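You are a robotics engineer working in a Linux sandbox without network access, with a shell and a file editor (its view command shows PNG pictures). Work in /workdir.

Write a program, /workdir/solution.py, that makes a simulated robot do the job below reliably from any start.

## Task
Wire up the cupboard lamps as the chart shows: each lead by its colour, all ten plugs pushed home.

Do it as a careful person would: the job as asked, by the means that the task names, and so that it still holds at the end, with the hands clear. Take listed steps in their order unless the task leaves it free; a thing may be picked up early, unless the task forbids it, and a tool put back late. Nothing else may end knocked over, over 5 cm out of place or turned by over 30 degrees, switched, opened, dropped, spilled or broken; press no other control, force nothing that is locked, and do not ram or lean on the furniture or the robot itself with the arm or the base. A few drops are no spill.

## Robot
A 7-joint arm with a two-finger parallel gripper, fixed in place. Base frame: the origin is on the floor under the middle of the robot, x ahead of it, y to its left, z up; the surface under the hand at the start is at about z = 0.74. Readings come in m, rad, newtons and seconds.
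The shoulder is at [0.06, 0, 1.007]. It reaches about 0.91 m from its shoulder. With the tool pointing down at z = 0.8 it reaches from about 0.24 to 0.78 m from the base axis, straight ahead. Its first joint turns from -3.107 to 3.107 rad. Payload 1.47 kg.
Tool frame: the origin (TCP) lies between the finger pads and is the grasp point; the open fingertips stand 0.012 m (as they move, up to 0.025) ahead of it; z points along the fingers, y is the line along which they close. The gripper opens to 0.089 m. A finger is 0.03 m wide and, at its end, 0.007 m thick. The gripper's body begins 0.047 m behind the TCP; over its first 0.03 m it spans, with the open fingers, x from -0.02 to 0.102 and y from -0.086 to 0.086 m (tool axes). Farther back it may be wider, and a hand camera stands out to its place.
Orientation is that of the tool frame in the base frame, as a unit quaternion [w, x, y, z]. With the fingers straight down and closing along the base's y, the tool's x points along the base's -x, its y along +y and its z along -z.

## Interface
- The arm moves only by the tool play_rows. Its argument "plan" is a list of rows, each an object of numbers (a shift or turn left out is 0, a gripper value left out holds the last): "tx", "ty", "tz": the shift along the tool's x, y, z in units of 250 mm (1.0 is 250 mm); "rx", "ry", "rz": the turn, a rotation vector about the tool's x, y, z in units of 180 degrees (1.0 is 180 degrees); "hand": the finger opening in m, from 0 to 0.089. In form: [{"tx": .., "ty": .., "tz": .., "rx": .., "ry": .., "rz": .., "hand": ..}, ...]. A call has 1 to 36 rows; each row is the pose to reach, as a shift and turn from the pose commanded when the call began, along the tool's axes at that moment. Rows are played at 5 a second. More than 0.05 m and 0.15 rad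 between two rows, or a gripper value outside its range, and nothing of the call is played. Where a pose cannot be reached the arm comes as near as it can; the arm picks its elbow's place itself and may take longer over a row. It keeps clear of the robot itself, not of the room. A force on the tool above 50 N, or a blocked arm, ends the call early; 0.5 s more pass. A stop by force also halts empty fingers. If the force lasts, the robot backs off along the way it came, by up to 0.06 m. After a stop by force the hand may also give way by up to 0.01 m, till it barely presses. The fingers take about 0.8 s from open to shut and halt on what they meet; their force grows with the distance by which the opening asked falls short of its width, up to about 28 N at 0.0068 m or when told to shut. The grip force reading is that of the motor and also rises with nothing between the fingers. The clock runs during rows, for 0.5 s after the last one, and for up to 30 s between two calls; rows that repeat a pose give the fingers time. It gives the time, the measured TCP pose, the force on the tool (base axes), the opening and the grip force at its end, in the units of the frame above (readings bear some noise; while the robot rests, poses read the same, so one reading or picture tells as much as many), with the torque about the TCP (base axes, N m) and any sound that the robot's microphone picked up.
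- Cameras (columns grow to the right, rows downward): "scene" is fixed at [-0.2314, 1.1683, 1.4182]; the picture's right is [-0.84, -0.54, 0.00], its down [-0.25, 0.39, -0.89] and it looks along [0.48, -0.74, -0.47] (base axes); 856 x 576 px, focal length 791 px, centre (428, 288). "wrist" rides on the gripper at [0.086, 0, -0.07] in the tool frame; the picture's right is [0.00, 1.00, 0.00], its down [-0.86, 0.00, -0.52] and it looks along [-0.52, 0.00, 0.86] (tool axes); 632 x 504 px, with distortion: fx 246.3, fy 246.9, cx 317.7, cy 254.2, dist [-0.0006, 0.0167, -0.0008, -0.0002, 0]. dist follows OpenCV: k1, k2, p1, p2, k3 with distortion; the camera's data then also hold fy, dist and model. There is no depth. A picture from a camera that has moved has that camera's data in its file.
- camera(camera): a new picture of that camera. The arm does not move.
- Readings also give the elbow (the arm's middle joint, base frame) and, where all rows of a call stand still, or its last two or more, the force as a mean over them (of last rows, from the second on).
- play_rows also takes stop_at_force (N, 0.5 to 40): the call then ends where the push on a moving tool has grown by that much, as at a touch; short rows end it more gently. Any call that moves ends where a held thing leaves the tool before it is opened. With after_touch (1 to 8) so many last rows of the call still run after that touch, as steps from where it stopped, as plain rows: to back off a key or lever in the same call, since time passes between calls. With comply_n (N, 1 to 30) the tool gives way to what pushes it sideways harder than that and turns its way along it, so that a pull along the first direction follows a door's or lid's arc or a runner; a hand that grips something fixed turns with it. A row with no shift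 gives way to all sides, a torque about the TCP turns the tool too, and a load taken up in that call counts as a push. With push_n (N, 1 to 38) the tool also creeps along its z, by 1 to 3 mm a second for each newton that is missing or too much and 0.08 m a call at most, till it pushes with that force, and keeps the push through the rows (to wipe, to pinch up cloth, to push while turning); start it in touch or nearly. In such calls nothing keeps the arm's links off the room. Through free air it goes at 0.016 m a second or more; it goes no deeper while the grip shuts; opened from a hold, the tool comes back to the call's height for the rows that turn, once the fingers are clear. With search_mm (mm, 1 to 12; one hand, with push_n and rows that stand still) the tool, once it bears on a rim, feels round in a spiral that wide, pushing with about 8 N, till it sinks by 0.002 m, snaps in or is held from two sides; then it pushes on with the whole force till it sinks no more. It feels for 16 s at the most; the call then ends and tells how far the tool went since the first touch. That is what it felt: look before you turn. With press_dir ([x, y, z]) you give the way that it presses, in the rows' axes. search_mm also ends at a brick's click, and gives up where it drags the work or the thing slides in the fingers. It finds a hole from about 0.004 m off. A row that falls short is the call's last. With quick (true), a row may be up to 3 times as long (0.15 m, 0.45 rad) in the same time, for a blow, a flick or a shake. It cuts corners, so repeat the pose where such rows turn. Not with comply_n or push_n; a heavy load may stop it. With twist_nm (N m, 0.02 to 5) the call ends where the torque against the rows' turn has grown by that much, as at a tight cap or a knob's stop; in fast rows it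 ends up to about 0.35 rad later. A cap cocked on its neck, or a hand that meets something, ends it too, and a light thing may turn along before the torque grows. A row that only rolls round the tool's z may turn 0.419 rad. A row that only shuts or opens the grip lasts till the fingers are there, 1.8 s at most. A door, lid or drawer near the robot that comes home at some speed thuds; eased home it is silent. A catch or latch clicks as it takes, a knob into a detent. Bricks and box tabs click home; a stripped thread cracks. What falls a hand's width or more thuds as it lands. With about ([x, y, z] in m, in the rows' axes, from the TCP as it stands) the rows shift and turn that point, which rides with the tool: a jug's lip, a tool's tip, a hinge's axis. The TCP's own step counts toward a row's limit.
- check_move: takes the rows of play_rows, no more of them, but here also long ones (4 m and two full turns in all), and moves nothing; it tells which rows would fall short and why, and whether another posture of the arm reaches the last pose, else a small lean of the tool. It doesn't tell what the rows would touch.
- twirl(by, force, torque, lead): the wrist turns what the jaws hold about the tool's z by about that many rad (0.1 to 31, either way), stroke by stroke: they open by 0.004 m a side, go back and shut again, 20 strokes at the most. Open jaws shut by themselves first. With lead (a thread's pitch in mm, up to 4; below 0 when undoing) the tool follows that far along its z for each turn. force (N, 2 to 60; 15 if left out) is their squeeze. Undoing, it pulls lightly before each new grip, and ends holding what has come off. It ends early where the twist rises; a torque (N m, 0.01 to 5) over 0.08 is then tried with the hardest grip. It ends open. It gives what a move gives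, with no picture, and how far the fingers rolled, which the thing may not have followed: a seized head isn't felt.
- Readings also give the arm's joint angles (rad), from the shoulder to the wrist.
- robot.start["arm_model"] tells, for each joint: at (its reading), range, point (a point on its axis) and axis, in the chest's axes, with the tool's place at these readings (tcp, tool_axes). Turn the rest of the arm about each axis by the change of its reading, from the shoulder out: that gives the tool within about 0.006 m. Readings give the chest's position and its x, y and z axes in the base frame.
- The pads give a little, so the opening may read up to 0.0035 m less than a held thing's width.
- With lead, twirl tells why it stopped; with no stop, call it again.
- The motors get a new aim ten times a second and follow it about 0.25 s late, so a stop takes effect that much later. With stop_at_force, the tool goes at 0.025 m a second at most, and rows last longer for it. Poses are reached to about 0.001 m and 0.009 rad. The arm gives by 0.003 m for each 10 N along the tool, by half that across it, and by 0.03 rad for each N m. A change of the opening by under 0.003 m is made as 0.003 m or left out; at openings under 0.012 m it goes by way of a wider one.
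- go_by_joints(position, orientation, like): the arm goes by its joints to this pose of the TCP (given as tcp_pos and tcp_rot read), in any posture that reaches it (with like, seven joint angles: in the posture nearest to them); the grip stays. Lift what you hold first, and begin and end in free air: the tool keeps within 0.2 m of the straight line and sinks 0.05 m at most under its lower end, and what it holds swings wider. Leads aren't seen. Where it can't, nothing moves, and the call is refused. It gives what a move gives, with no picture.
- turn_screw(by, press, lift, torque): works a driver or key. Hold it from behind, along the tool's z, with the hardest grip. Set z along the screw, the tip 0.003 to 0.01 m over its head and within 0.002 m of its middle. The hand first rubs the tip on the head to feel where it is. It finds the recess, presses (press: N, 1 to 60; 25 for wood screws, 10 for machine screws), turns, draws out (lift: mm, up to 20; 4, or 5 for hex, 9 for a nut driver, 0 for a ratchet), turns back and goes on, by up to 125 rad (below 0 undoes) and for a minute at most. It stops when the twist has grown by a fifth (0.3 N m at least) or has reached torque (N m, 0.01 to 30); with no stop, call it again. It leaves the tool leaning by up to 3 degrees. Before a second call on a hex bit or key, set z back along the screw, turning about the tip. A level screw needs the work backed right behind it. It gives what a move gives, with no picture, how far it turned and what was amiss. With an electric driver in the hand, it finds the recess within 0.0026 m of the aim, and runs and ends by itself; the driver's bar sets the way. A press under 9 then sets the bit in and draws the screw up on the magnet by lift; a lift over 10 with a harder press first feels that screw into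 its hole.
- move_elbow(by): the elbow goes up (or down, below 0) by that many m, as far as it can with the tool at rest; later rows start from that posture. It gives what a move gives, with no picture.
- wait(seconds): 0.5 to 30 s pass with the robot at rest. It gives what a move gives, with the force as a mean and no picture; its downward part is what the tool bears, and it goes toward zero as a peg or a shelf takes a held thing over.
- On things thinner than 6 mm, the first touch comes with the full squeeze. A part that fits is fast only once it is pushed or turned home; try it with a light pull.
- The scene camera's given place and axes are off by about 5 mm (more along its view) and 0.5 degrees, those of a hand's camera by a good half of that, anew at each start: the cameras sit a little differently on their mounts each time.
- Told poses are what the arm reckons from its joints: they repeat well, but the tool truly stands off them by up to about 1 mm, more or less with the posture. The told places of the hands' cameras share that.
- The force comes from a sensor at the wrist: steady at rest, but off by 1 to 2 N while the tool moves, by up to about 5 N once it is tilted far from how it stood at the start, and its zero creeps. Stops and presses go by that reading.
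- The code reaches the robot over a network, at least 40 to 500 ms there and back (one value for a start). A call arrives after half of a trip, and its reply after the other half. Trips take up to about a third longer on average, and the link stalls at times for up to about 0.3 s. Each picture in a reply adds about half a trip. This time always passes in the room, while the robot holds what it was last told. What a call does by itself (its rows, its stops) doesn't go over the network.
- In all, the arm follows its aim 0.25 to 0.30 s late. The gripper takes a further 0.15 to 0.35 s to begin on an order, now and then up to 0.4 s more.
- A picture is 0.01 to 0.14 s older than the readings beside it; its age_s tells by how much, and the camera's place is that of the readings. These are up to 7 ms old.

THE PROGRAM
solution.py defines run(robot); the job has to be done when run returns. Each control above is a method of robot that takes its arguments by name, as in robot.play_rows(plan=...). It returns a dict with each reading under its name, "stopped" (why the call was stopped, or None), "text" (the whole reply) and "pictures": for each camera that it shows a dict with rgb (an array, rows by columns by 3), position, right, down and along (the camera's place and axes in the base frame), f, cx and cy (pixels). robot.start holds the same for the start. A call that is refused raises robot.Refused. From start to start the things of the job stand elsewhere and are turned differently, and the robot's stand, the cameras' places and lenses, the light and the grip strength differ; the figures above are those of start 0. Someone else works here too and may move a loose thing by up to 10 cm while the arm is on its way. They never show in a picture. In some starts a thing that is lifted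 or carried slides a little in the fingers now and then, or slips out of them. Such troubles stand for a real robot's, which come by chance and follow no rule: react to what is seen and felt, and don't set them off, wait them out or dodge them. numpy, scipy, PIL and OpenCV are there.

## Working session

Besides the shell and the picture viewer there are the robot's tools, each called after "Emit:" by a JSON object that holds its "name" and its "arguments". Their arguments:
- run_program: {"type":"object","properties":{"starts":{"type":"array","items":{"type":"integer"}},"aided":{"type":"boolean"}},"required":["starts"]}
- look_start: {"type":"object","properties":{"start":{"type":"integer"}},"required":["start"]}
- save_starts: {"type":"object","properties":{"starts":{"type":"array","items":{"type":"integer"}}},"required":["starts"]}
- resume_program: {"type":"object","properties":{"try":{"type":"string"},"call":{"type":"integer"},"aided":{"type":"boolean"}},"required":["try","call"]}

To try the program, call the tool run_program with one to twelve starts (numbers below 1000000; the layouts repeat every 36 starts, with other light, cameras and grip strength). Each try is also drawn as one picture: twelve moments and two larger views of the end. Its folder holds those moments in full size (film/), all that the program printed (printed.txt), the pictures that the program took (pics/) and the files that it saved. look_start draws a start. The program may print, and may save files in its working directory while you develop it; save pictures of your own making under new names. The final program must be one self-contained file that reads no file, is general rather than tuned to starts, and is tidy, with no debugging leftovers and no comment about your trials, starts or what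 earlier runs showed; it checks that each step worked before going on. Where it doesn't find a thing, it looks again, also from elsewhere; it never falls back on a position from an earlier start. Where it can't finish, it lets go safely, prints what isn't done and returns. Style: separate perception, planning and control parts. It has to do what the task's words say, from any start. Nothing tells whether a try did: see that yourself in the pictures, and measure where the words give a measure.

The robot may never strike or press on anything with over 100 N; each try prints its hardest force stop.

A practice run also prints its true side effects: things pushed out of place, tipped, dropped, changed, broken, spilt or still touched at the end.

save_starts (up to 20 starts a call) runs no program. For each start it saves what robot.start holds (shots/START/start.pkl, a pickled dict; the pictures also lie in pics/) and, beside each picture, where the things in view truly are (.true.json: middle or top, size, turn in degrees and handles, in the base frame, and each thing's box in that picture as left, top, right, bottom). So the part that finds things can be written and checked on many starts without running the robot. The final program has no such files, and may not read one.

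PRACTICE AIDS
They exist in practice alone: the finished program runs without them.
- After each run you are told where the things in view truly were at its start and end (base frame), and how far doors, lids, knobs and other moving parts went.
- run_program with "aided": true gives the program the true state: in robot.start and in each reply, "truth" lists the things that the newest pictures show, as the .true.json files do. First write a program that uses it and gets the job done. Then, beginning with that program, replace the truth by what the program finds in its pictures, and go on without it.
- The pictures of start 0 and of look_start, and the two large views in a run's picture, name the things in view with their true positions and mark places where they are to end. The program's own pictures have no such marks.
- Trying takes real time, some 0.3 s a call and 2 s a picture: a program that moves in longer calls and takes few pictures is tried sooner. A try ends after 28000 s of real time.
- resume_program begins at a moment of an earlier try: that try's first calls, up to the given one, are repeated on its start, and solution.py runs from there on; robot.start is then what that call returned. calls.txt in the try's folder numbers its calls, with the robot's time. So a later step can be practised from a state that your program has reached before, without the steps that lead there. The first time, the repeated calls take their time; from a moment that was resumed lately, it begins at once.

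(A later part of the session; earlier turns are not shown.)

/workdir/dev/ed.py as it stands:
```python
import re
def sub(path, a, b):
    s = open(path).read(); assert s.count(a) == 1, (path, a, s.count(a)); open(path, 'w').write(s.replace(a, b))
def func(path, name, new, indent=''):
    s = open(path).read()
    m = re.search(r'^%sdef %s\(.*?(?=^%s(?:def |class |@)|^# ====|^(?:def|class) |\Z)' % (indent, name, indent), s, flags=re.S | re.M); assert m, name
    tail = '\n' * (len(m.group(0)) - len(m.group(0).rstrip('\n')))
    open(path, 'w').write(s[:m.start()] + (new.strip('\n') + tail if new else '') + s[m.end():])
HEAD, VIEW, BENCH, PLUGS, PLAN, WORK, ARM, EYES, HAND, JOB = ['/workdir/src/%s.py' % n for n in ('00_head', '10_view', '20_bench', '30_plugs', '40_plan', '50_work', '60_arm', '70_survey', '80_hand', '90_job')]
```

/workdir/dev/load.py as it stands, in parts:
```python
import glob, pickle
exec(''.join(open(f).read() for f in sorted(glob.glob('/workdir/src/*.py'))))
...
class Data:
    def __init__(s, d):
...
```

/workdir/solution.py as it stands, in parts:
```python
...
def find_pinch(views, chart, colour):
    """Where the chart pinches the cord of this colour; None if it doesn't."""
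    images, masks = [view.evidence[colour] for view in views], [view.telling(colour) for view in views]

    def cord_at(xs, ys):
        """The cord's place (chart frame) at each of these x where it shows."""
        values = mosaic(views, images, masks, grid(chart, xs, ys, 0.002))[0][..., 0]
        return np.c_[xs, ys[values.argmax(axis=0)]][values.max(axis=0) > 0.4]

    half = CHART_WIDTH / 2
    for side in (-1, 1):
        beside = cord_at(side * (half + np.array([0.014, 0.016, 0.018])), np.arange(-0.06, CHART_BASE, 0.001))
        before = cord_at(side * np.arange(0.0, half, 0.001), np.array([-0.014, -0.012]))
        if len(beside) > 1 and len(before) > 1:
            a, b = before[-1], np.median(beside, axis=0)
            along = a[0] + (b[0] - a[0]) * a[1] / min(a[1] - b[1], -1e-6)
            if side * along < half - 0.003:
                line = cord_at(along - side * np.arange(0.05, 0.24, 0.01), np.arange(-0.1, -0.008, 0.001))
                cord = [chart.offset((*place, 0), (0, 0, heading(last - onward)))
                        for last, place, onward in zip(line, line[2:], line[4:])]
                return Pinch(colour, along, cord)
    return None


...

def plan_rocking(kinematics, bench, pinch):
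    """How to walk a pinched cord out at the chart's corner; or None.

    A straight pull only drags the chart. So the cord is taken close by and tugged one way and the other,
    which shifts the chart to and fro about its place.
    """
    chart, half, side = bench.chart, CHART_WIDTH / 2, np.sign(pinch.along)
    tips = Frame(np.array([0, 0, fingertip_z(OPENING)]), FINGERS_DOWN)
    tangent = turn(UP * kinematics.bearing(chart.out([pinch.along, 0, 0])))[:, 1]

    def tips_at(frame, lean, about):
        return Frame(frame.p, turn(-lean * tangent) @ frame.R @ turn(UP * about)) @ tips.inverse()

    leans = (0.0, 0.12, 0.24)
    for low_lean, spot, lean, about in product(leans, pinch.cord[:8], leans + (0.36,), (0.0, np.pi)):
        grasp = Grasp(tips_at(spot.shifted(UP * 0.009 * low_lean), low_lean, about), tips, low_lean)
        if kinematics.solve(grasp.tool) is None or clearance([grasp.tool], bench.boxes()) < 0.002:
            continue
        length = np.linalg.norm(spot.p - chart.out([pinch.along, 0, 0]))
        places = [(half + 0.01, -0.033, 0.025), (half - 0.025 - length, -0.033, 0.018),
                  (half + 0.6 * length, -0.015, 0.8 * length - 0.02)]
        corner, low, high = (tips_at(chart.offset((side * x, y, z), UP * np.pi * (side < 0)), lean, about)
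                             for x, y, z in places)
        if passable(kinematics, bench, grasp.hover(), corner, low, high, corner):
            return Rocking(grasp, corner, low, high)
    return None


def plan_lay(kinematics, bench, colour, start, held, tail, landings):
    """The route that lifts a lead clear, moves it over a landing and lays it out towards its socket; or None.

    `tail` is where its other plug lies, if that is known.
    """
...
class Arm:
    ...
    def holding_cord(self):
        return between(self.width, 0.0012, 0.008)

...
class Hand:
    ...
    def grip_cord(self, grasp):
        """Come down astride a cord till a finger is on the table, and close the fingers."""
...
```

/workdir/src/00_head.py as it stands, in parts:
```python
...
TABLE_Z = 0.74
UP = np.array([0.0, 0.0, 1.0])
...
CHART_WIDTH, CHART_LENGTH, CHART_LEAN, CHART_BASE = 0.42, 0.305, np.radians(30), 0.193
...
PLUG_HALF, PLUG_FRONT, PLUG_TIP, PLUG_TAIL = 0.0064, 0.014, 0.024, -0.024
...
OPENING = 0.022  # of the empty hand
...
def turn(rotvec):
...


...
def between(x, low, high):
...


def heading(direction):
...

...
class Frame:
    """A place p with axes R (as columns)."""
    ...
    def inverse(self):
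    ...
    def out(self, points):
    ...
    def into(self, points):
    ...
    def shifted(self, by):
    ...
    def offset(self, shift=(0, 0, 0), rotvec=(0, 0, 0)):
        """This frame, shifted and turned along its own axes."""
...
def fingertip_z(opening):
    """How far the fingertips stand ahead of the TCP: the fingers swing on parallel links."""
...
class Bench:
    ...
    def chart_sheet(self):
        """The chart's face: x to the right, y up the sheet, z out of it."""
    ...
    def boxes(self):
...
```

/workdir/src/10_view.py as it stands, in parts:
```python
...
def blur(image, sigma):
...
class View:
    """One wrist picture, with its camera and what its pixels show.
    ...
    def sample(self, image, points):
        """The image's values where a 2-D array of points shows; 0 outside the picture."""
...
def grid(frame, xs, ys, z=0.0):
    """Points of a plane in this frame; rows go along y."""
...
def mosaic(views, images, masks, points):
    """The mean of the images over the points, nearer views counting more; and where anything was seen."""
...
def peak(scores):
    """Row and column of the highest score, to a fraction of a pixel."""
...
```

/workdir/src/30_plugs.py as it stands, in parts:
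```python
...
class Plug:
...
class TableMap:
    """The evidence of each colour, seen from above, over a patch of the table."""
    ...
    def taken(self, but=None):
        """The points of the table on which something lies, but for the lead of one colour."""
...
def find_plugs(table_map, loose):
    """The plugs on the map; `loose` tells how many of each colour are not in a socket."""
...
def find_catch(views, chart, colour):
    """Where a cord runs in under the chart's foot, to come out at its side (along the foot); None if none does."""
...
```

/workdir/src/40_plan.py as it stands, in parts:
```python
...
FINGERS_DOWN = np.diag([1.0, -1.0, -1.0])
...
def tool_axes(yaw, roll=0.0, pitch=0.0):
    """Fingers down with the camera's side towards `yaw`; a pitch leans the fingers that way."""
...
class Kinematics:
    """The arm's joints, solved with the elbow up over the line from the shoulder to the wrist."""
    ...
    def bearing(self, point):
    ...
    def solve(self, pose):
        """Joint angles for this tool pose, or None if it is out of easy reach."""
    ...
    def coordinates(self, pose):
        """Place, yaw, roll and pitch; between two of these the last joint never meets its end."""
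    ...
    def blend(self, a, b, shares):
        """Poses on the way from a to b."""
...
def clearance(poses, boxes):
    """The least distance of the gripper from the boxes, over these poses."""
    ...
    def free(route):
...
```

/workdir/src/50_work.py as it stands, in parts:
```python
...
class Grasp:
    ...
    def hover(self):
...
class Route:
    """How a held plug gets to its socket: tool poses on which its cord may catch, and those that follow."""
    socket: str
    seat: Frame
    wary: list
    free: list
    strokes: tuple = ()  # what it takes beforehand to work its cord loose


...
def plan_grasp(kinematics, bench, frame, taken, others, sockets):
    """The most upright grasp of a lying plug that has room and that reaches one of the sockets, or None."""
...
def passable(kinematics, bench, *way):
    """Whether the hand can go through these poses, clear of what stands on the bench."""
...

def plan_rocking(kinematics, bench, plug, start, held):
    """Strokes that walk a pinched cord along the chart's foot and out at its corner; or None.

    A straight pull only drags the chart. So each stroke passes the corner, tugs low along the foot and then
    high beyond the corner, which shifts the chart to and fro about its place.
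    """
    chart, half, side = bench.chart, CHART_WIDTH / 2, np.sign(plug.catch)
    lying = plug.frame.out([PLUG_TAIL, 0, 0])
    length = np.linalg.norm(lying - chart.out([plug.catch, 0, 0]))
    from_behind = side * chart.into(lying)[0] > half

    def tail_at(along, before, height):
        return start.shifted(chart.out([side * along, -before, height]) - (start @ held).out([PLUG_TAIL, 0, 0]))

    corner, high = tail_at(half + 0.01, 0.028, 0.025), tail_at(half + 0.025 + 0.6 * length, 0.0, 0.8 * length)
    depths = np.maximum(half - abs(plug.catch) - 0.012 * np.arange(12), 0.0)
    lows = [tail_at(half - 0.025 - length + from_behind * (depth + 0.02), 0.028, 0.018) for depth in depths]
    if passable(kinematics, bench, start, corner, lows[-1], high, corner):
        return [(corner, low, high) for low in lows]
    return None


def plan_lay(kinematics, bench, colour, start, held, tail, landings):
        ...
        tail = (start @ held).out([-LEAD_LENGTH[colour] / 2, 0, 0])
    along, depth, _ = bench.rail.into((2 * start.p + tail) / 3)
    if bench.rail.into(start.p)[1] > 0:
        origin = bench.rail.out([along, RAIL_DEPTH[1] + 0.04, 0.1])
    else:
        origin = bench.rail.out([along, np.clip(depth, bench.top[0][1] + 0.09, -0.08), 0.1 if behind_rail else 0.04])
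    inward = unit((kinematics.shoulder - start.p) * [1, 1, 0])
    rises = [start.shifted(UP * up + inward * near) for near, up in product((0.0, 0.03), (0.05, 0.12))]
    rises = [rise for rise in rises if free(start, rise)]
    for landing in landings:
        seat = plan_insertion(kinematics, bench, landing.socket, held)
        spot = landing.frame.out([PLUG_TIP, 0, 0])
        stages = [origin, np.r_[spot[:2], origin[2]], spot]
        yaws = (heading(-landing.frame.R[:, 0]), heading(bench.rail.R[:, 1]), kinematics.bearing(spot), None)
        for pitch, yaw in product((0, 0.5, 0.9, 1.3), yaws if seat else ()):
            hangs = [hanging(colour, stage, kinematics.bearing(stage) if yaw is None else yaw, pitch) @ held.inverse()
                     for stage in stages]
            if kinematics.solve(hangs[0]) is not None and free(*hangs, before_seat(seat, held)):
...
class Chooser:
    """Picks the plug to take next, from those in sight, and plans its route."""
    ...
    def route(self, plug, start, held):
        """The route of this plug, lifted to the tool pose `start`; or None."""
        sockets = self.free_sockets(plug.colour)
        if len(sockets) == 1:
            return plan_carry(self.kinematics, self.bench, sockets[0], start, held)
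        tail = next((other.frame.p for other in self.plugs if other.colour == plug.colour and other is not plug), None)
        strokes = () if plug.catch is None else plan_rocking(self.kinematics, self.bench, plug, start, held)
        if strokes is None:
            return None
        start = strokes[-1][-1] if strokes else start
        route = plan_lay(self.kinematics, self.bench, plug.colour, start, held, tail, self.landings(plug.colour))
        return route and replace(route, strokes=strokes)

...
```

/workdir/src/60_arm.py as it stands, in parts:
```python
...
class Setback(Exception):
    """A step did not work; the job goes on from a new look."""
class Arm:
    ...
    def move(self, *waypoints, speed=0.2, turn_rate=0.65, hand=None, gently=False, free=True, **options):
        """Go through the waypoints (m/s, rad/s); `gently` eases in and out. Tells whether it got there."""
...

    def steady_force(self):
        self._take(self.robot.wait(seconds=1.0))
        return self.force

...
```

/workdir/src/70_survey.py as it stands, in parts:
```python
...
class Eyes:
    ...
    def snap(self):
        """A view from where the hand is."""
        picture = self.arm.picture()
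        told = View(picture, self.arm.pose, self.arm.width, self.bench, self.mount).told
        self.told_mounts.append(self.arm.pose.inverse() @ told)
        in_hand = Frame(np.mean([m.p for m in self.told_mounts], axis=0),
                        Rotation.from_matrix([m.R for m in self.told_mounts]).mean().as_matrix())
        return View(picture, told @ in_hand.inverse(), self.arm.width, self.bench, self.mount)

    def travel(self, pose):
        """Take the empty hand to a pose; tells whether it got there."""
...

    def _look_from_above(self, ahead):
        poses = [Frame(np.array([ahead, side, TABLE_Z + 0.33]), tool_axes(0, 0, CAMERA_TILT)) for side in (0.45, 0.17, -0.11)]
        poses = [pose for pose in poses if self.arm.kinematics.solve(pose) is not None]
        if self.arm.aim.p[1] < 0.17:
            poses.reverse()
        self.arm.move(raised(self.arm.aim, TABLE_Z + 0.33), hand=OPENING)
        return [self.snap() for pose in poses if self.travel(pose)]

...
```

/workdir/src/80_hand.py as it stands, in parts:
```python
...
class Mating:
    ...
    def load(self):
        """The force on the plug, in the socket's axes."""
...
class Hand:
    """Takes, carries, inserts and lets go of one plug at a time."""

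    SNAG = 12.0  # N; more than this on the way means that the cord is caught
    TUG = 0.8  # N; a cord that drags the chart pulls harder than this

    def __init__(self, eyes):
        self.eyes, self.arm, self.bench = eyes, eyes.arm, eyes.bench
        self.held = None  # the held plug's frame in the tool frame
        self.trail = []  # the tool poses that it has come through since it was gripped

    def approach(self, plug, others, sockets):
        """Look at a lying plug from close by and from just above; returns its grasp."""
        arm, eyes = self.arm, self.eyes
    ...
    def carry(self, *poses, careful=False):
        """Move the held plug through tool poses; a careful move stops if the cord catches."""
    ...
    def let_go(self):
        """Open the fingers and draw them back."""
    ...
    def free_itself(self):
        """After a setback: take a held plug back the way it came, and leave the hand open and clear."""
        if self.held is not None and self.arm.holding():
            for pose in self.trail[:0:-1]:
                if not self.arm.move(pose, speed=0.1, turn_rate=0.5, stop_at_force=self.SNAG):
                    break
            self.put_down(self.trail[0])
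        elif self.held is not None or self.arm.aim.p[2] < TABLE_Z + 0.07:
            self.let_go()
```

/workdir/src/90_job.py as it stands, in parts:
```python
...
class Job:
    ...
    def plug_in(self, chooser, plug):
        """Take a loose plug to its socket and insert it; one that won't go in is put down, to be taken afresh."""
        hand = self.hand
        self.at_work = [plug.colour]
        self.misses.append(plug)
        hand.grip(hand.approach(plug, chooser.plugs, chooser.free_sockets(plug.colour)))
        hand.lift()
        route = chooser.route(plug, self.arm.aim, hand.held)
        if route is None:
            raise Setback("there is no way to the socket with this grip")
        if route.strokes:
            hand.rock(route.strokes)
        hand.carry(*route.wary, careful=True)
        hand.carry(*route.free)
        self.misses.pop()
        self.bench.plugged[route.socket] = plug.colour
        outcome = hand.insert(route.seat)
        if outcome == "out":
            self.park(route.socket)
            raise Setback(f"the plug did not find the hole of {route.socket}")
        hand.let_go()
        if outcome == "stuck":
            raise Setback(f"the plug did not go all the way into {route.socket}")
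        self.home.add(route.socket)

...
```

View /workdir/v/a.png

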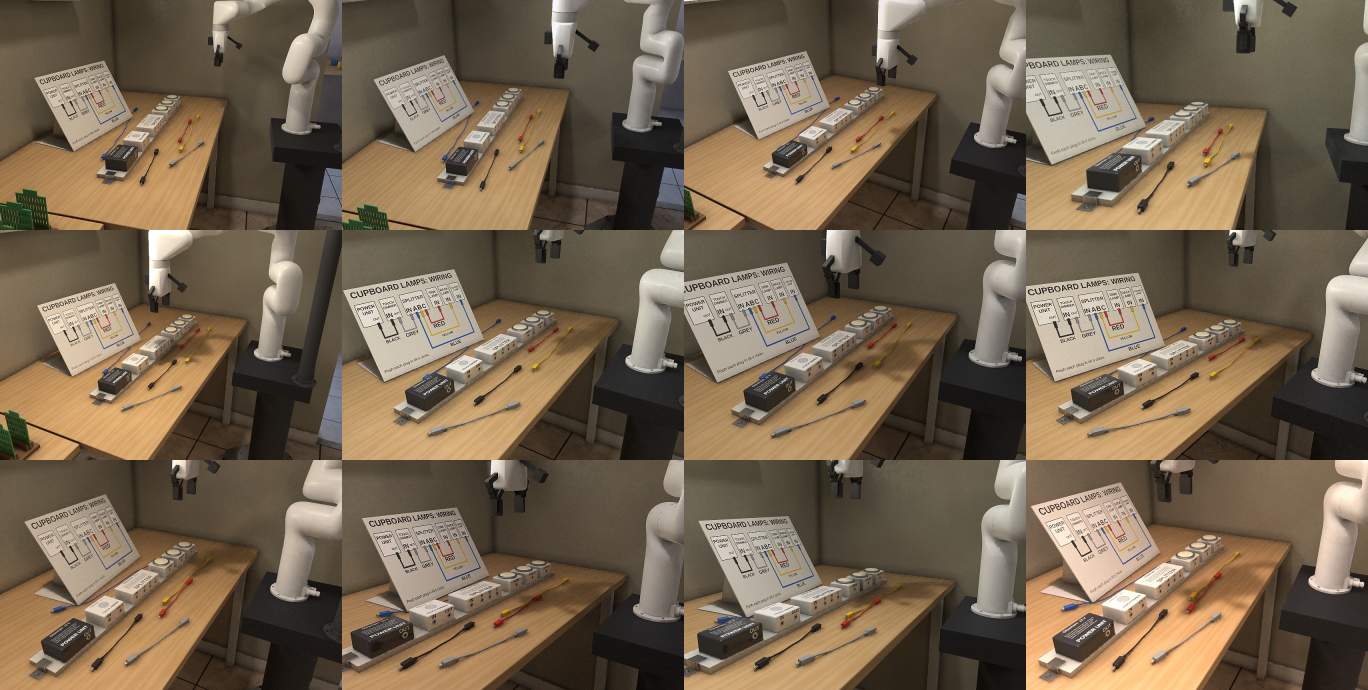

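```bash
cd /workdir && cat > /tmp/e.py <<'E'
exec(open('/workdir/dev/ed.py').read())
open(BENCH,'a').write('''def chart_print(view, sheet):
    """The lines and letters on and round the chart's face, laid flat."""
    points = grid(sheet, np.arange(-0.31, 0.31, PRINT_STEP), np.arange(-0.05, 0.355, PRINT_STEP))
    level = np.log(np.maximum(view.sample(view.rgb.min(axis=2), points), 20))
    return blur(np.minimum(cv2.morphologyEx(level, cv2.MORPH_BLACKHAT, np.ones((7, 7), np.uint8)), 0.7), 2)


def chart_shift(before, now):
    """How far the chart has slid along its foot between two prints; None if too little of it shows."""
    rows, columns = int(0.055 / PRINT_STEP), int(0.105 / PRINT_STEP)
    scores = cv2.matchTemplate(now, before[rows:-rows, columns:-columns], cv2.TM_CCOEFF_NORMED)
    return (peak(scores)[1] - columns) * PRINT_STEP if scores.max() > 0.2 else None


''')
sub(BENCH,'''def chart_print(view, sheet):''','''PRINT_STEP = 0.002


def chart_print(view, sheet):''')
sub(WORK, '''    strokes: tuple = ()  # what it takes beforehand to work its cord loose
''', '''    tugs: tuple = ()  # what it takes beforehand to work its cord loose


@dataclass
class Tug:
    poses: list  # in which a pinched cord is drawn ever farther
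    way: float  # 1 if that drags the chart to its right, -1 to its left
''')
func(WORK, 'plan_rocking', '''
def plan_tugs(kinematics, bench, plug, start, held):
    """Two tugs that, by turns, walk a pinched cord along the chart's foot and out at its corner; or None.

    A steady pull only drags the chart. One tug goes up and beyond the corner, the other low and away from it.
    """
    chart, half, side = bench.chart, CHART_WIDTH / 2, np.sign(plug.catch)
    tail = plug.frame.out([PLUG_TAIL, 0, 0])
    length, depth = np.linalg.norm(tail - chart.out([plug.catch, 0, 0])), half - abs(plug.catch)
    detour = 2 * depth + 0.02 if side * chart.into(tail)[0] > half else 0.0
    yaw = heading(chart.R[:, 0] * np.sign(start.R[:, 0] @ chart.R[:, 0]))

    def tug(way, first, most, origin):
        places = [chart.out([way * step, 0, 0] + first * [side, 1, 1]) for step in np.arange(0, most, 0.011)]
        outward = kinematics.bearing(places[-1])
        leaning = [turn(-lean * turn(UP * outward)[:, 1]) @ tool_axes(yaw) for lean in (0, 0.17, 0.34, 0.5)]
        for axes in leaning + [tool_axes(outward, 0, pitch) for pitch in (0.9, 1.3)]:
            poses = [Frame(place - axes @ held.out([PLUG_TAIL, 0, 0]), axes) for place in places]
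            if passable(kinematics, bench, origin, poses[0], poses[-1], origin):
                return Tug(poses, way)
        return None

    for slant in (0.65, 0.5, 0.35):
        above = np.array([half - depth + length * np.sin(slant) - 0.02, 0.0, length * np.cos(slant)])
        high = tug(side, above, 0.09 + 2 * depth, start)
        low = high and tug(-side, np.array([half - depth - length + detour + 0.02, -0.034, 0.02]), 0.1, high.poses[0])
        if low:
            return high, low
    return None
''')
sub(WORK, '''        strokes = () if plug.catch is None else plan_rocking(self.kinematics, self.bench, plug, start, held)
        if strokes is None:
            return None
        start = strokes[-1][-1] if strokes else start
''', '''        tugs = () if plug.catch is None else plan_tugs(self.kinematics, self.bench, plug, start, held)
        if tugs is None:
            return None
        start = tugs[-1].poses[-1] if tugs else start
''')
sub(WORK, 'replace(route, strokes=strokes)', 'replace(route, tugs=tugs)')
func(ARM, 'steady_force', '', '    ')
func(ARM, 'picture', '''
    def picture(self, camera):
        return self.robot.camera(camera=camera)["pictures"][camera]
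''', '    ')
sub(EYES, 'picture = self.arm.picture()', 'picture = self.arm.picture("wrist")')
sub(EYES, '''    def _look_from_above(self, ahead):''', '''    def watch_chart(self):
        """The chart's print as the fixed camera sees it now."""
        view = View(self.arm.picture("scene"), self.arm.pose, self.arm.width, self.bench, np.zeros(6))
        return chart_print(view, self.bench.chart_sheet())

    def _look_from_above(self, ahead):''')
func(HAND, 'rock', '''
    def rock(self, tugs):
        """Work a pinched cord loose: tug one way and the other till the chart no longer comes along."""
        trail, at_first = self.trail + [tugs[0].poses[0]], self.eyes.watch_chart()
        shift, skipped = 0.0, [0, 0]
        for _ in range(self.MOST_STROKES):
            slack = 0
            for index, tug in enumerate(tugs):
                goal = max(self.SWAY, tug.way * shift + self.SWAY / 2)
                for step in range(skipped[index], len(tug.poses)):
                    self.trail = list(trail)
                    self.carry(tug.poses[step], careful=True)
                    shift = chart_shift(at_first, self.eyes.watch_chart())
                    if shift is None or abs(shift) > 3 * self.SWAY:
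                        raise Setback("the chart is hidden or is being dragged away")
                    if tug.way * shift > goal:
                        skipped[index] = max(step - 2, 0)
                        break
                else:
                    slack += 1
            if slack == len(tugs):
                return
        raise Setback("the cord is still pinched under the chart")
''', '    ')
sub(HAND, '''    TUG = 0.8  # N; a cord that drags the chart pulls harder than this
''', '''    SWAY = 0.016  # how far a tug on a pinched cord takes the chart from its place
    MOST_STROKES = 20
''')
sub(JOB, '''        if route.strokes:
            hand.rock(route.strokes)
''', '''        if route.tugs:
            hand.rock(route.tugs)
''')
E
python3 /tmp/e.py; cat > dev/pl1.py <<'E'
exec(open('/workdir/dev/load.py').read())
import sys, time
W = {'black': ['power unit OUT', 'dimmer IN'], 'grey': ['dimmer OUT', 'splitter IN'], 'red': ['splitter C', 'sink lamp'], 'yellow': ['splitter B', 'rack lamp'], 'blue': ['splitter A', 'coffee lamp']}
for run in ('017_start5','017_start32','017_start24'):
    d = Data('/workdir/runs/' + run); b = d.bench; s = int(run.split('start')[1])
    kin = Kinematics(pickle.load(open(f'/workdir/shots/{s}/start.pkl', 'rb')))
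    (l, f), (r, bk) = b.top
    back = TableMap([d.view(13 + k) for k in range(4)], b.rail, (l, r), (0, bk), PLUG_HALF)
    plugs = find_plugs(back, Counter(blue=2))
    if s==32: plugs.append(Plug('blue', Frame(b.chart.out([0.403,0.1,PLUG_HALF]), b.chart.R@turn([0,0,0.35])),0.9))
    ch = Chooser(kin, b, W, back, plugs)
    print(run)
    for p in plugs:
        p.catch = find_catch(back.views, b.chart, 'blue'); t=time.time()
        g = plan_grasp(kin, b, p.frame, back.taken(), plugs, W['blue']); r = g and ch.route(p, g.hover(), g.held)
        T = g and plan_tugs(kin,b,p,g.hover(),g.held)
        print('  ', b.chart.into(p.frame.p)[:2].round(3), p.catch, g and round(g.cost, 2), r and r.socket, round(time.time()-t,1))
        for t in T or (): print('     ',t.way,len(t.poses),b.chart.into(t.poses[0].p).round(3),b.chart.into(t.poses[-1].p).round(3),kin.coordinates(t.poses[0])[3:].round(2))
E
python3 dev/pl1.py; cat > dev/sc0.py <<'E'
exec(open('dev/load.py').read())
import json,re
for s in (5,32,24):
    run=f'/workdir/runs/027_start{s}'; d=Data(run); b=d.bench
    fs=sorted(glob.glob(run+'/pics/*_scene.png'))[:10]; P=[]
    T=re.findall(r"'wiri', (\[[^\]]*\], [-0-9.]*)",open(run+'/log.txt').read())
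    for f in fs:
        J=json.load(open(f[:-3]+'json')); J['rgb']=cv2.imread(f)[:,:,::-1]
        P.append(chart_print(View(J,None,0,b,np.zeros(6)),b.chart_sheet()))
    for k in range(1,len(P)):
        sc=lambda a,c: round(float(cv2.matchTemplate(c,a[27:-27,52:-52],cv2.TM_CCOEFF_NORMED).max()),2)
        print(s,T[k-1],round(1000*chart_shift(P[0],P[k])),sc(P[0],P[k]),'|',chart_shift(P[2],P[k]) and round(1000*chart_shift(P[2],P[k])),sc(P[2],P[k]))
E
python3 dev/sc0.py
```

```text
017_start5
   [-0.198 -0.127] 0.17955555555555552 None None 0.1
   [0.314 0.044] 0.17955555555555552 2.4 None 0.9
      1.0 14 [ 0.249 -0.004  0.117] [ 0.392 -0.004  0.117] [-1.75  0.17 -0.  ]
      -1.0 10 [ 0.182 -0.038  0.042] [ 0.083 -0.038  0.042] [-1.75  0.15 -0.07]
017_start32
   [-0.106 -0.082] 0.13845454545454544 0.0 coffee lamp 0.5
      1.0 22 [0.242 0.    0.206] [ 0.473 -0.     0.206] [ 1.4  0.  -0. ]
      -1.0 10 [-0.085 -0.041  0.044] [-0.184 -0.041  0.044] [ 1.34 -0.32  0.39]
   [0.403 0.1  ] 0.13845454545454544 0.0 coffee lamp 0.3
      1.0 22 [ 0.293 -0.     0.226] [ 0.524 -0.     0.226] [-1.74  0.   -0.  ]
      -1.0 10 [ 0.081 -0.034  0.04 ] [-0.018 -0.034  0.04 ] [-1.74  0.   -0.  ]
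017_start24
   [ 0.263 -0.096] -0.19699999999999998 0.96 None 0.1
   [-0.254  0.042] -0.19699999999999998 None None 0.1
5 [2, 95], -101.0 -1 0.99 | 1 0.94
5 [-2, 93], -101.0 -3 0.91 | 0 1.0
5 [-2, 93], -101.0 -3 0.94 | 0 0.96
5 [-3, 93], -102.0 -4 0.91 | -1 0.99
5 [-3, 93], -102.0 -4 0.93 | -1 0.95
5 [-3, 93], -102.0 -4 0.9 | -1 0.99
5 [-3, 93], -102.0 -4 0.93 | -1 0.95
5 [-3, 93], -102.0 -4 0.9 | -1 0.99
5 [-3, 93], -102.0 -4 0.93 | -1 0.95
32 [80, 84], -95.0 82 0.75 | 36 0.71
32 [44, 78], -101.0 49 0.78 | 0 1.0
32 [70, 82], -97.0 74 0.93 | 26 0.8
32 [44, 79], -101.0 48 0.77 | -1 0.98
32 [64, 82], -98.0 68 0.97 | 18 0.85
32 [43, 80], -102.0 45 0.77 | -4 0.98
32 [51, 83], -100.0 54 0.94 | 3 0.88
32 [44, 83], -101.0 45 0.78 | -4 0.97
32 [44, 83], -101.0 47 0.87 | -4 0.87
24 [-14, 95], -86.0 -13 0.51 | None 0.19
24 [3, 93], -83.0 5 0.54 | 0 1.0
24 [3, 93], -83.0 3 0.54 | None 0.19
24 [3, 93], -83.0 5 0.54 | 0 0.99
```

```bash
cd /workdir && cat >> dev/pl1.py <<'E'
        if g and not r:
            ps=passable
            def dbg(kin,b,*way):
                ok=ps(kin,b,*way); out=[]
                for a,c in zip(way,way[1:]):
                    poses=kin.blend(a,c,np.linspace(0.2,1,5)); out.append((b.chart.into(c.p).round(2).tolist(),''.join('.' if kin.solve(q) is not None else 'x' for q in poses), round(float(clearance(poses,b.boxes())),3)))
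                print('      ',ok,kin.coordinates(way[1])[3:].round(1),out); return ok
            passable=dbg; ch.route(p,g.hover(),g.held); passable=ps
E
python3 dev/pl1.py | cut -c1-220 | head -70
```

```text
017_start5
   [-0.198 -0.127] 0.17955555555555552 None None 0.1
   [0.314 0.044] 0.17955555555555552 2.4 None 0.9
      1.0 14 [ 0.249 -0.004  0.117] [ 0.392 -0.004  0.117] [-1.75  0.17 -0.  ]
      -1.0 10 [ 0.182 -0.038  0.042] [ 0.083 -0.038  0.042] [-1.75  0.15 -0.07]
       False [-1.7  0.  -0. ] [([0.25, 0.0, 0.12], '.xxxx', 0.031), ([0.39, 0.0, 0.12], 'xxxxx', 0.052), ([0.31, 0.02, 0.08], 'xx...', 0.063)]
       True [-1.7  0.2 -0. ] [([0.25, -0.0, 0.12], '.....', 0.033), ([0.39, -0.0, 0.12], '.....', 0.054), ([0.31, 0.02, 0.08], '.....', 0.063)]
       False [-1.7  0.  -0. ] [([0.18, -0.03, 0.04], '...xx', 0.017), ([0.08, -0.03, 0.04], 'xxxxx', 0.017), ([0.25, -0.0, 0.12], 'xxx..', 0.019)]
       True [-1.8  0.2 -0.1] [([0.18, -0.04, 0.04], '.....', 0.017), ([0.08, -0.04, 0.04], '.....', 0.017), ([0.25, -0.0, 0.12], '.....', 0.019)]
       False [-1.8  0.2 -0.1] [([0.08, -0.04, 0.09], '.xxxx', 0.022)]
       False [-1.8  0.2 -0.1] [([0.08, -0.04, 0.16], 'xxxxx', 0.029)]
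       True [-1.8  0.2 -0.1] [([0.1, -0.06, 0.09], '.....', 0.027)]
       True [-1.8  0.2 -0.1] [([0.1, -0.06, 0.16], '.....', 0.034)]
       True [-0.   0.   1.3] [([0.61, -0.27, 0.67], '.....', 0.461), ([0.61, -0.27, 0.57], '.....', 0.514), ([0.08, -0.24, 0.1], '.....', 0.027)]
       False [-0.   0.   1.3] [([-0.0, -0.11, 0.67], 'xxxx.', 0.128)]
       False [-0.   0.   1.3] [([-0.0, -0.11, 0.67], 'xxxx.', 0.157)]
       False [-0.6  0.   1.3] [([0.6, -0.26, 0.67], '.....', 0.459), ([0.6, -0.26, 0.57], '....x', 0.513), ([0.08, -0.24, 0.1], '.....', 0.027)]
       True [-0.   0.   1.3] [([-0.05, -0.38, 0.67], '.....', 0.475), ([-0.05, -0.38, 0.57], '.....', 0.513), ([0.45, -0.18, 0.1], '.....', 0.023)]
       False [-0.   0.   1.3] [([-0.0, -0.11, 0.67], 'xxxx.', 0.128)]
       False [-0.   0.   1.3] [([-0.0, -0.11, 0.67], 'xxxx.', 0.157)]
       False [0.7 0.  1.3] [([-0.04, -0.38, 0.67], '.....', 0.469), ([-0.04, -0.38, 0.57], '....x', 0.51), ([0.45, -0.18, 0.1], '.....', 0.023)]
       False [0.7 0.  1.3] [([-0.04, -0.38, 0.67], '.....', 0.471), ([-0.04, -0.38, 0.57], '....x', 0.51), ([0.45, -0.18, 0.1], '.....', 0.023)]
       True [-0.   0.   1.3] [([0.61, -0.24, 0.67], '.....', 0.458), ([0.61, -0.24, 0.57], '.....', 0.509), ([0.08, -0.24, 0.1], '.....', 0.027)]
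       False [-0.   0.   1.3] [([-0.0, -0.11, 0.67], 'xxxx.', 0.128)]
       False [-0.   0.   1.3] [([-0.0, -0.11, 0.67], 'xxxx.', 0.157)]
       False [-0.6  0.   1.3] [([0.6, -0.24, 0.67], '.....', 0.455), ([0.6, -0.24, 0.57], '....x', 0.508), ([0.08, -0.24, 0.1], '.....', 0.027)]
       True [-0.   0.   1.3] [([-0.06, -0.36, 0.67], '.....', 0.472), ([-0.06, -0.36, 0.57], '.....', 0.506), ([0.45, -0.18, 0.1], '.....', 0.023)]
       False [-0.   0.   1.3] [([-0.0, -0.11, 0.67], 'xxxx.', 0.128)]
       False [-0.   0.   1.3] [([-0.0, -0.11, 0.67], 'xxxx.', 0.157)]
       False [0.7 0.  1.3] [([-0.05, -0.35, 0.67], '.....', 0.466), ([-0.05, -0.35, 0.57], '...xx', 0.504), ([0.45, -0.18, 0.1], '.....', 0.023)]
       False [0.7 0.  1.3] [([-0.05, -0.35, 0.67], '.....', 0.468), ([-0.05, -0.35, 0.57], '...xx', 0.504), ([0.45, -0.18, 0.1], '.....', 0.023)]
       True [-0.   0.   1.3] [([0.61, -0.29, 0.67], '.....', 0.464), ([0.61, -0.29, 0.57], '.....', 0.521), ([0.08, -0.24, 0.1], '.....', 0.027)]
       False [-0.   0.   1.3] [([-0.0, -0.11, 0.67], 'xxxx.', 0.128)]
       False [-0.   0.   1.3] [([-0.0, -0.11, 0.67], 'xxxx.', 0.157)]
       True [-0.6  0.   1.3] [([0.6, -0.29, 0.67], '.....', 0.462), ([0.6, -0.29, 0.57], '.....', 0.519), ([0.08, -0.24, 0.1], '.....', 0.027)]
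       False [0.4 0.  1.3] [([0.0, -0.11, 0.67], 'xx...', 0.128)]
       False [0.4 0.  1.3] [([0.0, -0.11, 0.67], 'xxx..', 0.156)]
       True [-0.   0.   1.3] [([-0.04, -0.41, 0.67], '.....', 0.478), ([-0.04, -0.41, 0.57], '.....', 0.52), ([0.45, -0.18, 0.1], '.....', 0.023)]
       False [-0.   0.   1.3] [([-0.0, -0.11, 0.67], 'xxxx.', 0.128)]
       False [-0.   0.   1.3] [([-0.0, -0.11, 0.67], 'xxxx.', 0.157)]
       False [0.7 0.  1.3] [([-0.03, -0.4, 0.67], '.....', 0.472), ([-0.03, -0.4, 0.57], '....x', 0.517), ([0.45, -0.18, 0.1], '.....', 0.023)]
       False [0.7 0.  1.3] [([-0.03, -0.4, 0.67], '.....', 0.474), ([-0.03, -0.4, 0.57], '....x', 0.517), ([0.45, -0.18, 0.1], '.....', 0.023)]
       True [-0.   0.   1.3] [([0.61, -0.21, 0.67], '.....', 0.455), ([0.61, -0.21, 0.57], '.....', 0.504), ([0.08, -0.24, 0.1], '.....', 0.027)]
       False [-0.   0.   1.3] [([-0.0, -0.11, 0.67], 'xxxx.', 0.128)]
       False [-0.   0.   1.3] [([-0.0, -0.11, 0.67], 'xxxx.', 0.157)]
       False [-0.6  0.   1.3] [([0.6, -0.21, 0.67], '.....', 0.452), ([0.6, -0.21, 0.57], '....x', 0.504), ([0.08, -0.24, 0.1], '.....', 0.027)]
       True [-0.   0.   1.3] [([-0.06, -0.33, 0.67], '.....', 0.468), ([-0.06, -0.33, 0.57], '.....', 0.501), ([0.45, -0.18, 0.1], '.....', 0.023)]
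       False [-0.   0.   1.3] [([-0.0, -0.11, 0.67], 'xxxx.', 0.128)]
       False [-0.   0.   1.3] [([-0.0, -0.11, 0.67], 'xxxx.', 0.157)]
       False [0.7 0.  1.3] [([-0.05, -0.32, 0.67], '.....', 0.463), ([-0.05, -0.32, 0.57], '...xx', 0.5), ([0.45, -0.18, 0.1], '.....', 0.023)]
       False [0.7 0.  1.3] [([-0.05, -0.32, 0.67], '.....', 0.464), ([-0.05, -0.32, 0.57], '...xx', 0.5), ([0.45, -0.18, 0.1], '.....', 0.023)]
017_start32
   [-0.106 -0.082] 0.13845454545454544 0.0 coffee lamp 0.4
      1.0 22 [0.242 0.    0.206] [ 0.473 -0.     0.206] [ 1.4  0.  -0. ]
      -1.0 10 [-0.085 -0.041  0.044] [-0.184 -0.041  0.044] [ 1.34 -0.32  0.39]
   [0.403 0.1  ] 0.13845454545454544 0.0 coffee lamp 0.3
      1.0 22 [ 0.293 -0.     0.226] [ 0.524 -0.     0.226] [-1.74  0.   -0.  ]
      -1.0 10 [ 0.081 -0.034  0.04 ] [-0.018 -0.034  0.04 ] [-1.74  0.   -0.  ]
017_start24
   [ 0.263 -0.096] -0.19699999999999998 0.96 None 0.2
       False [-1.5  0.  -0. ] [([-0.43, 0.0, 0.37], '..xxx', 0.059), ([-0.54, 0.0, 0.37], 'xxxxx', 0.239), ([0.23, -0.09, 0.08], 'xx...', 0.028)]
       False [-1.5  0.1 -0.1] [([-0.43, -0.0, 0.37], '...xx', 0.059), ([-0.54, -0.0, 0.37], 'xxxxx', 0.23), ([0.23, -0.09, 0.08], 'xx...', 0.028)]
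       False [-1.5  0.2 -0.3] [([-0.43, -0.0, 0.37], '...xx', 0.059), ([-0.54, -0.0, 0.37], 'xxxxx', 0.221), ([0.23, -0.09, 0.08], 'x....', 0.028)]
       False [-1.5  0.3 -0.4] [([-0.42, -0.0, 0.37], '....x', 0.059), ([-0.53, -0.0, 0.37], 'xxxxx', 0.213), ([0.23, -0.09, 0.08], 'x....', 0.028)]
       False [0.9 0.  0.9] [([-0.44, -0.0, 0.38], '....x', 0.059), ([-0.55, -0.0, 0.38], 'xxxxx', 0.261), ([0.23, -0.09, 0.08], '.....', 0.028)]
       False [0.9 0.  1.3] [([-0.44, -0.01, 0.38], '....x', 0.058), ([-0.55, -0.01, 0.38], 'xxxxx', 0.245), ([0.23, -0.09, 0.08], '.....', 0.028)]
       False [-1.5  0.  -0. ] [([-0.37, 0.0, 0.41], '..xxx', 0.066), ([-0.48, 0.0, 0.41], 'xxxxx', 0.24), ([0.23, -0.09, 0.08], 'xx...', 0.028)]
       False [-1.5  0.1 -0.1] [([-0.37, -0.0, 0.41], '...xx', 0.066), ([-0.48, -0.0, 0.41], 'xxxxx', 0.232), ([0.23, -0.09, 0.08], 'xx...', 0.028)]
       False [-1.5  0.2 -0.2] [([-0.37, -0.0, 0.41], '...xx', 0.065), ([-0.48, -0.0, 0.41], 'xxxxx', 0.223), ([0.23, -0.09, 0.08], 'x....', 0.028)]
       False [-1.5  0.3 -0.4] [([-0.37, -0.01, 0.4], '....x', 0.065), ([-0.48, -0.01, 0.4], 'xxxxx', 0.214), ([0.23, -0.09, 0.08], 'x....', 0.028)]
```

```bash
cd /workdir && cp -r src dev/bak/src_2000_plugtugs && cp dev/bak/src_1930_cordgrip/*.py src/ && cp dev/bak/src_2000_plugtugs/{20_bench,70_survey}.py src/ && grep -h ' w 0.00[0-2]' runs/027_start24/log.txt runs/027_start32/log.txt | grep -o 'w 0[.0-9]*' | uniq -c | tr '\n' ' '; grep -l "did not close" runs/*/log.txt; grep -h -B1 "did not close" runs/*/log.txt | cut -c1-200 | head; cat > /tmp/e.py <<'E'
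exec(open('/workdir/dev/ed.py').read())
sub(PLUGS, '''        """The cord's place (chart frame) at each of these x where it shows."""
        values = mosaic(views, images, masks, grid(chart, xs, ys, 0.002))[0][..., 0]
        return np.c_[xs, ys[values.argmax(axis=0)]][values.max(axis=0) > 0.4]
''', '''        """The cord's foremost place (chart frame) at each of these x where it shows."""
        shows = mosaic(views, images, masks, grid(chart, xs, ys, 0.002))[0][..., 0] > 0.4
        return np.c_[xs, ys[shows.argmax(axis=0)] + 0.001][shows.any(axis=0)]
''')
sub(PLUGS, "np.arange(0.05, 0.24, 0.01), np.arange(-0.1, -0.008, 0.001))", "np.arange(0.07, 0.24, 0.01), np.arange(-0.09, -0.006, 0.001))")
sub(WORK, '''@dataclass
class Rocking:
    """Tool poses that work a pinched cord loose."""
    grasp: Grasp
    corner: Frame  # in front of the chart's corner
    low: Frame  # tugs along the chart's foot
    high: Frame  # tugs up and beyond the corner
''', '''@dataclass
class Tug:
    poses: list  # in which a pinched cord is drawn ever farther
    way: float  # 1 if that drags the chart to its right, -1 to its left


@dataclass
class Rocking:
    """How a pinched cord is worked loose."""
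    grasp: Grasp
    tugs: tuple
    rest: Frame  # where the cord is let go, clear of the chart's corner
''')
func(WORK, 'plan_rocking', '''
def plan_rocking(kinematics, bench, pinch):
    """How to walk a pinched cord along the chart's foot and out at its corner; or None.

    A steady pull only drags the chart. So the cord is taken close by, and tugged by turns up and beyond the corner
    and low and away from it.
    """
    chart, half, side, along = bench.chart, CHART_WIDTH / 2, np.sign(pinch.along), abs(pinch.along)
    tips = Frame(np.array([0, 0, fingertip_z(OPENING)]), FINGERS_DOWN)

    def leaning(frame, lean):
        """The tool pose with the fingertips at this frame, leaning away from the robot."""
        return Frame(frame.p, turn(-lean * turn(UP * kinematics.bearing(frame.p))[:, 1]) @ frame.R) @ tips.inverse()

    def stroke(origin, places):
        frames = [chart.offset((side * x, y, z), UP * np.pi * (side < 0)) for x, y, z in places]
        options = ([leaning(frame, lean) for frame in frames] for lean in (0.0, 0.15, 0.3, 0.45, 0.6))
        return next((poses for poses in options if passable(kinematics, bench, origin, poses[0], poses[-1], origin)), None)

    for lean, spot in product((0.0, 0.12, 0.24), pinch.cord):
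        grasp = Grasp(leaning(spot.shifted(UP * 0.009 * lean), lean), tips, lean)
        if kinematics.solve(grasp.tool) is None or clearance([grasp.tool], bench.boxes()) < 0.002:
            continue
        length = np.linalg.norm(spot.p - chart.out([pinch.along, 0, 0]))
        high = stroke(grasp.hover(), [(along + 0.6 * length + step, -0.005, 0.8 * length - 0.01)
                                      for step in np.arange(0.0, 0.1 + 2 * (half - along), 0.011)])
        low = high and stroke(high[0], [(along - length - step, -0.033, 0.02) for step in np.arange(0.0, 0.1, 0.011)])
        rest = low and stroke(low[-1], [(half + 0.04, -0.033, 0.012)])
        if rest:
            return Rocking(grasp, (Tug(high, side), Tug(low, -side)), rest[0])
    return None
''')
sub(WORK, '''    rises = [rise for rise in rises if free(start, rise)]
''', '''    rises += [Frame(rises[-1].p, tool_axes(kinematics.bearing(start.p), 0, 0.7))]
    rises = [rise for rise in rises if free(start, rise)]
''')
func(ARM, 'steady_force', '', '    ')
func(ARM, 'picture', '''
    def picture(self, camera):
        return self.robot.camera(camera=camera)["pictures"][camera]
''', '    ')
sub(ARM, '''        return between(self.width, 0.0012, 0.008)''', '''        return between(self.width, 0.0005, 0.008)''')
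func(HAND, 'rock', '''
    def draw_cord(self, pose):
        if not self.arm.move(pose, speed=0.025, stop_at_force=self.SNAG) or not self.arm.holding_cord():
            raise Setback("the pinched cord was lost or could not be moved")

    def rock(self, rocking):
        """Tug a pinched cord both ways till the chart no longer comes along; tells whether it did at all."""
        self.eyes.travel(self.arm.kinematics.tool)
        at_first = self.eyes.watch_chart()
        self.grip_cord(rocking.grasp)
        shift, skipped = 0.0, [0] * len(rocking.tugs)
        for stroke in range(self.MOST_STROKES):
            dragged = False
            for index, tug in enumerate(rocking.tugs):
                goal = max(self.SWAY, tug.way * shift + self.SWAY / 2)
                for step in range(skipped[index], len(tug.poses)):
                    self.draw_cord(tug.poses[step])
                    shift = chart_shift(at_first, self.eyes.watch_chart())
                    if shift is None or abs(shift) > 3 * self.SWAY:
                        raise Setback("the chart is hidden or is being dragged away")
                    if tug.way * shift > goal:
                        dragged, skipped[index] = True, max(step - 2, 0)
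                        break
            if not dragged:
                self.draw_cord(rocking.rest)
                self.let_go()
                return stroke > 0
        raise Setback("the cord is still pinched under the chart")
''', '    ')
sub(HAND, '''    TUG = 0.8  # N; a cord that drags the chart pulls harder than this
    MOST_STROKES = 14
''', '''    SWAY = 0.016  # how far a tug on a pinched cord takes the chart from its place
    MOST_STROKES = 20
''')
sub(HAND, "elif self.held is not None or self.arm.aim.p[2] < TABLE_Z + 0.07:", "elif self.held is not None or self.arm.holding_cord() or self.arm.aim.p[2] < TABLE_Z + 0.07:")
E
python3 /tmp/e.py; cat > dev/pl1.py <<'E'
exec(open('/workdir/dev/load.py').read())
for run in ('017_start5','017_start32','017_start24'):
    d = Data('/workdir/runs/' + run); b = d.bench; s = int(run.split('start')[1])
    kin = Kinematics(pickle.load(open(f'/workdir/shots/{s}/start.pkl', 'rb')))
    p=find_pinch([d.view(13 + k) for k in range(4)], b.chart, 'blue')
    print(run,p.along,[(1000*b.chart.into(f.p)[:2]).round().tolist() for f in p.cord[:5]])
    r=plan_rocking(kin,b,p)
    if r: print('  ',r.grasp.cost,[(b.chart.into(f.p).round(3).tolist(),kin.coordinates(f)[3:].round(2).tolist()) for f in (r.grasp.tool,r.tugs[0].poses[0],r.tugs[0].poses[-1],r.tugs[1].poses[0],r.tugs[1].poses[-1],r.rest)])
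E
python3 dev/pl1.py
```

```text
      5 w 0.0022       7 w 0.0019       4 w 0.0015       2 w 0.0011       3 w 0.0027      10 w 0.0024       8 w 0.002       7 w 0.0017      79 w 0.0014       2 w 0.0007 runs/014_start2/log.txt
  #115 play 1  t 205.5 [0.374, 0.4726, 0.7715] ypr [-103.5, -17.6, -14.4] F [-0.1, 0.3, 0.0] w 0.0016 q [0.9, 0.9, 0.0, 1.3, 0.1, 1.4, 2.7] 
! step  SETBACK the fingers did not close on the plug
017_start5 0.17789743589743584 [[88.0, -39.0], [78.0, -42.0], [68.0, -46.0], [58.0, -50.0], [48.0, -54.0]]
   0.24 [([0.09, -0.044, 0.026], [-1.34, 0.24, -0.0]), ([0.238, -0.009, 0.093], [-1.75, 0.15, -0.03]), ([0.391, -0.009, 0.093], [-1.75, 0.15, -0.0]), ([0.084, -0.043, 0.042], [-1.79, 0.41, -0.19]), ([-0.014, -0.042, 0.042], [-1.79, 0.38, -0.24]), ([0.25, -0.033, 0.037], [-1.75, 0.0, -0.0])]
017_start32 0.1371076923076923 [[47.0, -33.0], [37.0, -35.0], [27.0, -38.0], [17.0, -43.0], [7.0, -47.0]]
   0.0 [([0.047, -0.033, 0.025], [-1.49, 0.0, -0.0]), ([0.195, -0.005, 0.092], [-1.74, 0.0, -0.0]), ([0.437, -0.005, 0.092], [-1.74, 0.0, -0.0]), ([0.041, -0.033, 0.045], [-1.74, 0.0, -0.0]), ([-0.058, -0.033, 0.045], [-1.74, 0.0, -0.0]), ([0.25, -0.033, 0.037], [-1.74, 0.0, -0.0])]
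017_start24 -0.19610447761194025 [[-106.0, -25.0], [-96.0, -27.0], [-86.0, -29.0], [-76.0, -30.0], [-66.0, -32.0]]
   0.0 [([-0.086, -0.029, 0.025], [1.49, 0.0, -0.0]), ([-0.258, -0.014, 0.103], [1.62, -0.37, 0.26]), ([-0.378, -0.013, 0.103], [1.61, -0.34, 0.3]), ([-0.082, -0.033, 0.045], [1.67, 0.0, -0.0]), ([0.017, -0.033, 0.045], [1.67, 0.0, -0.0]), ([-0.25, -0.033, 0.037], [1.67, 0.0, -0.0])]
```

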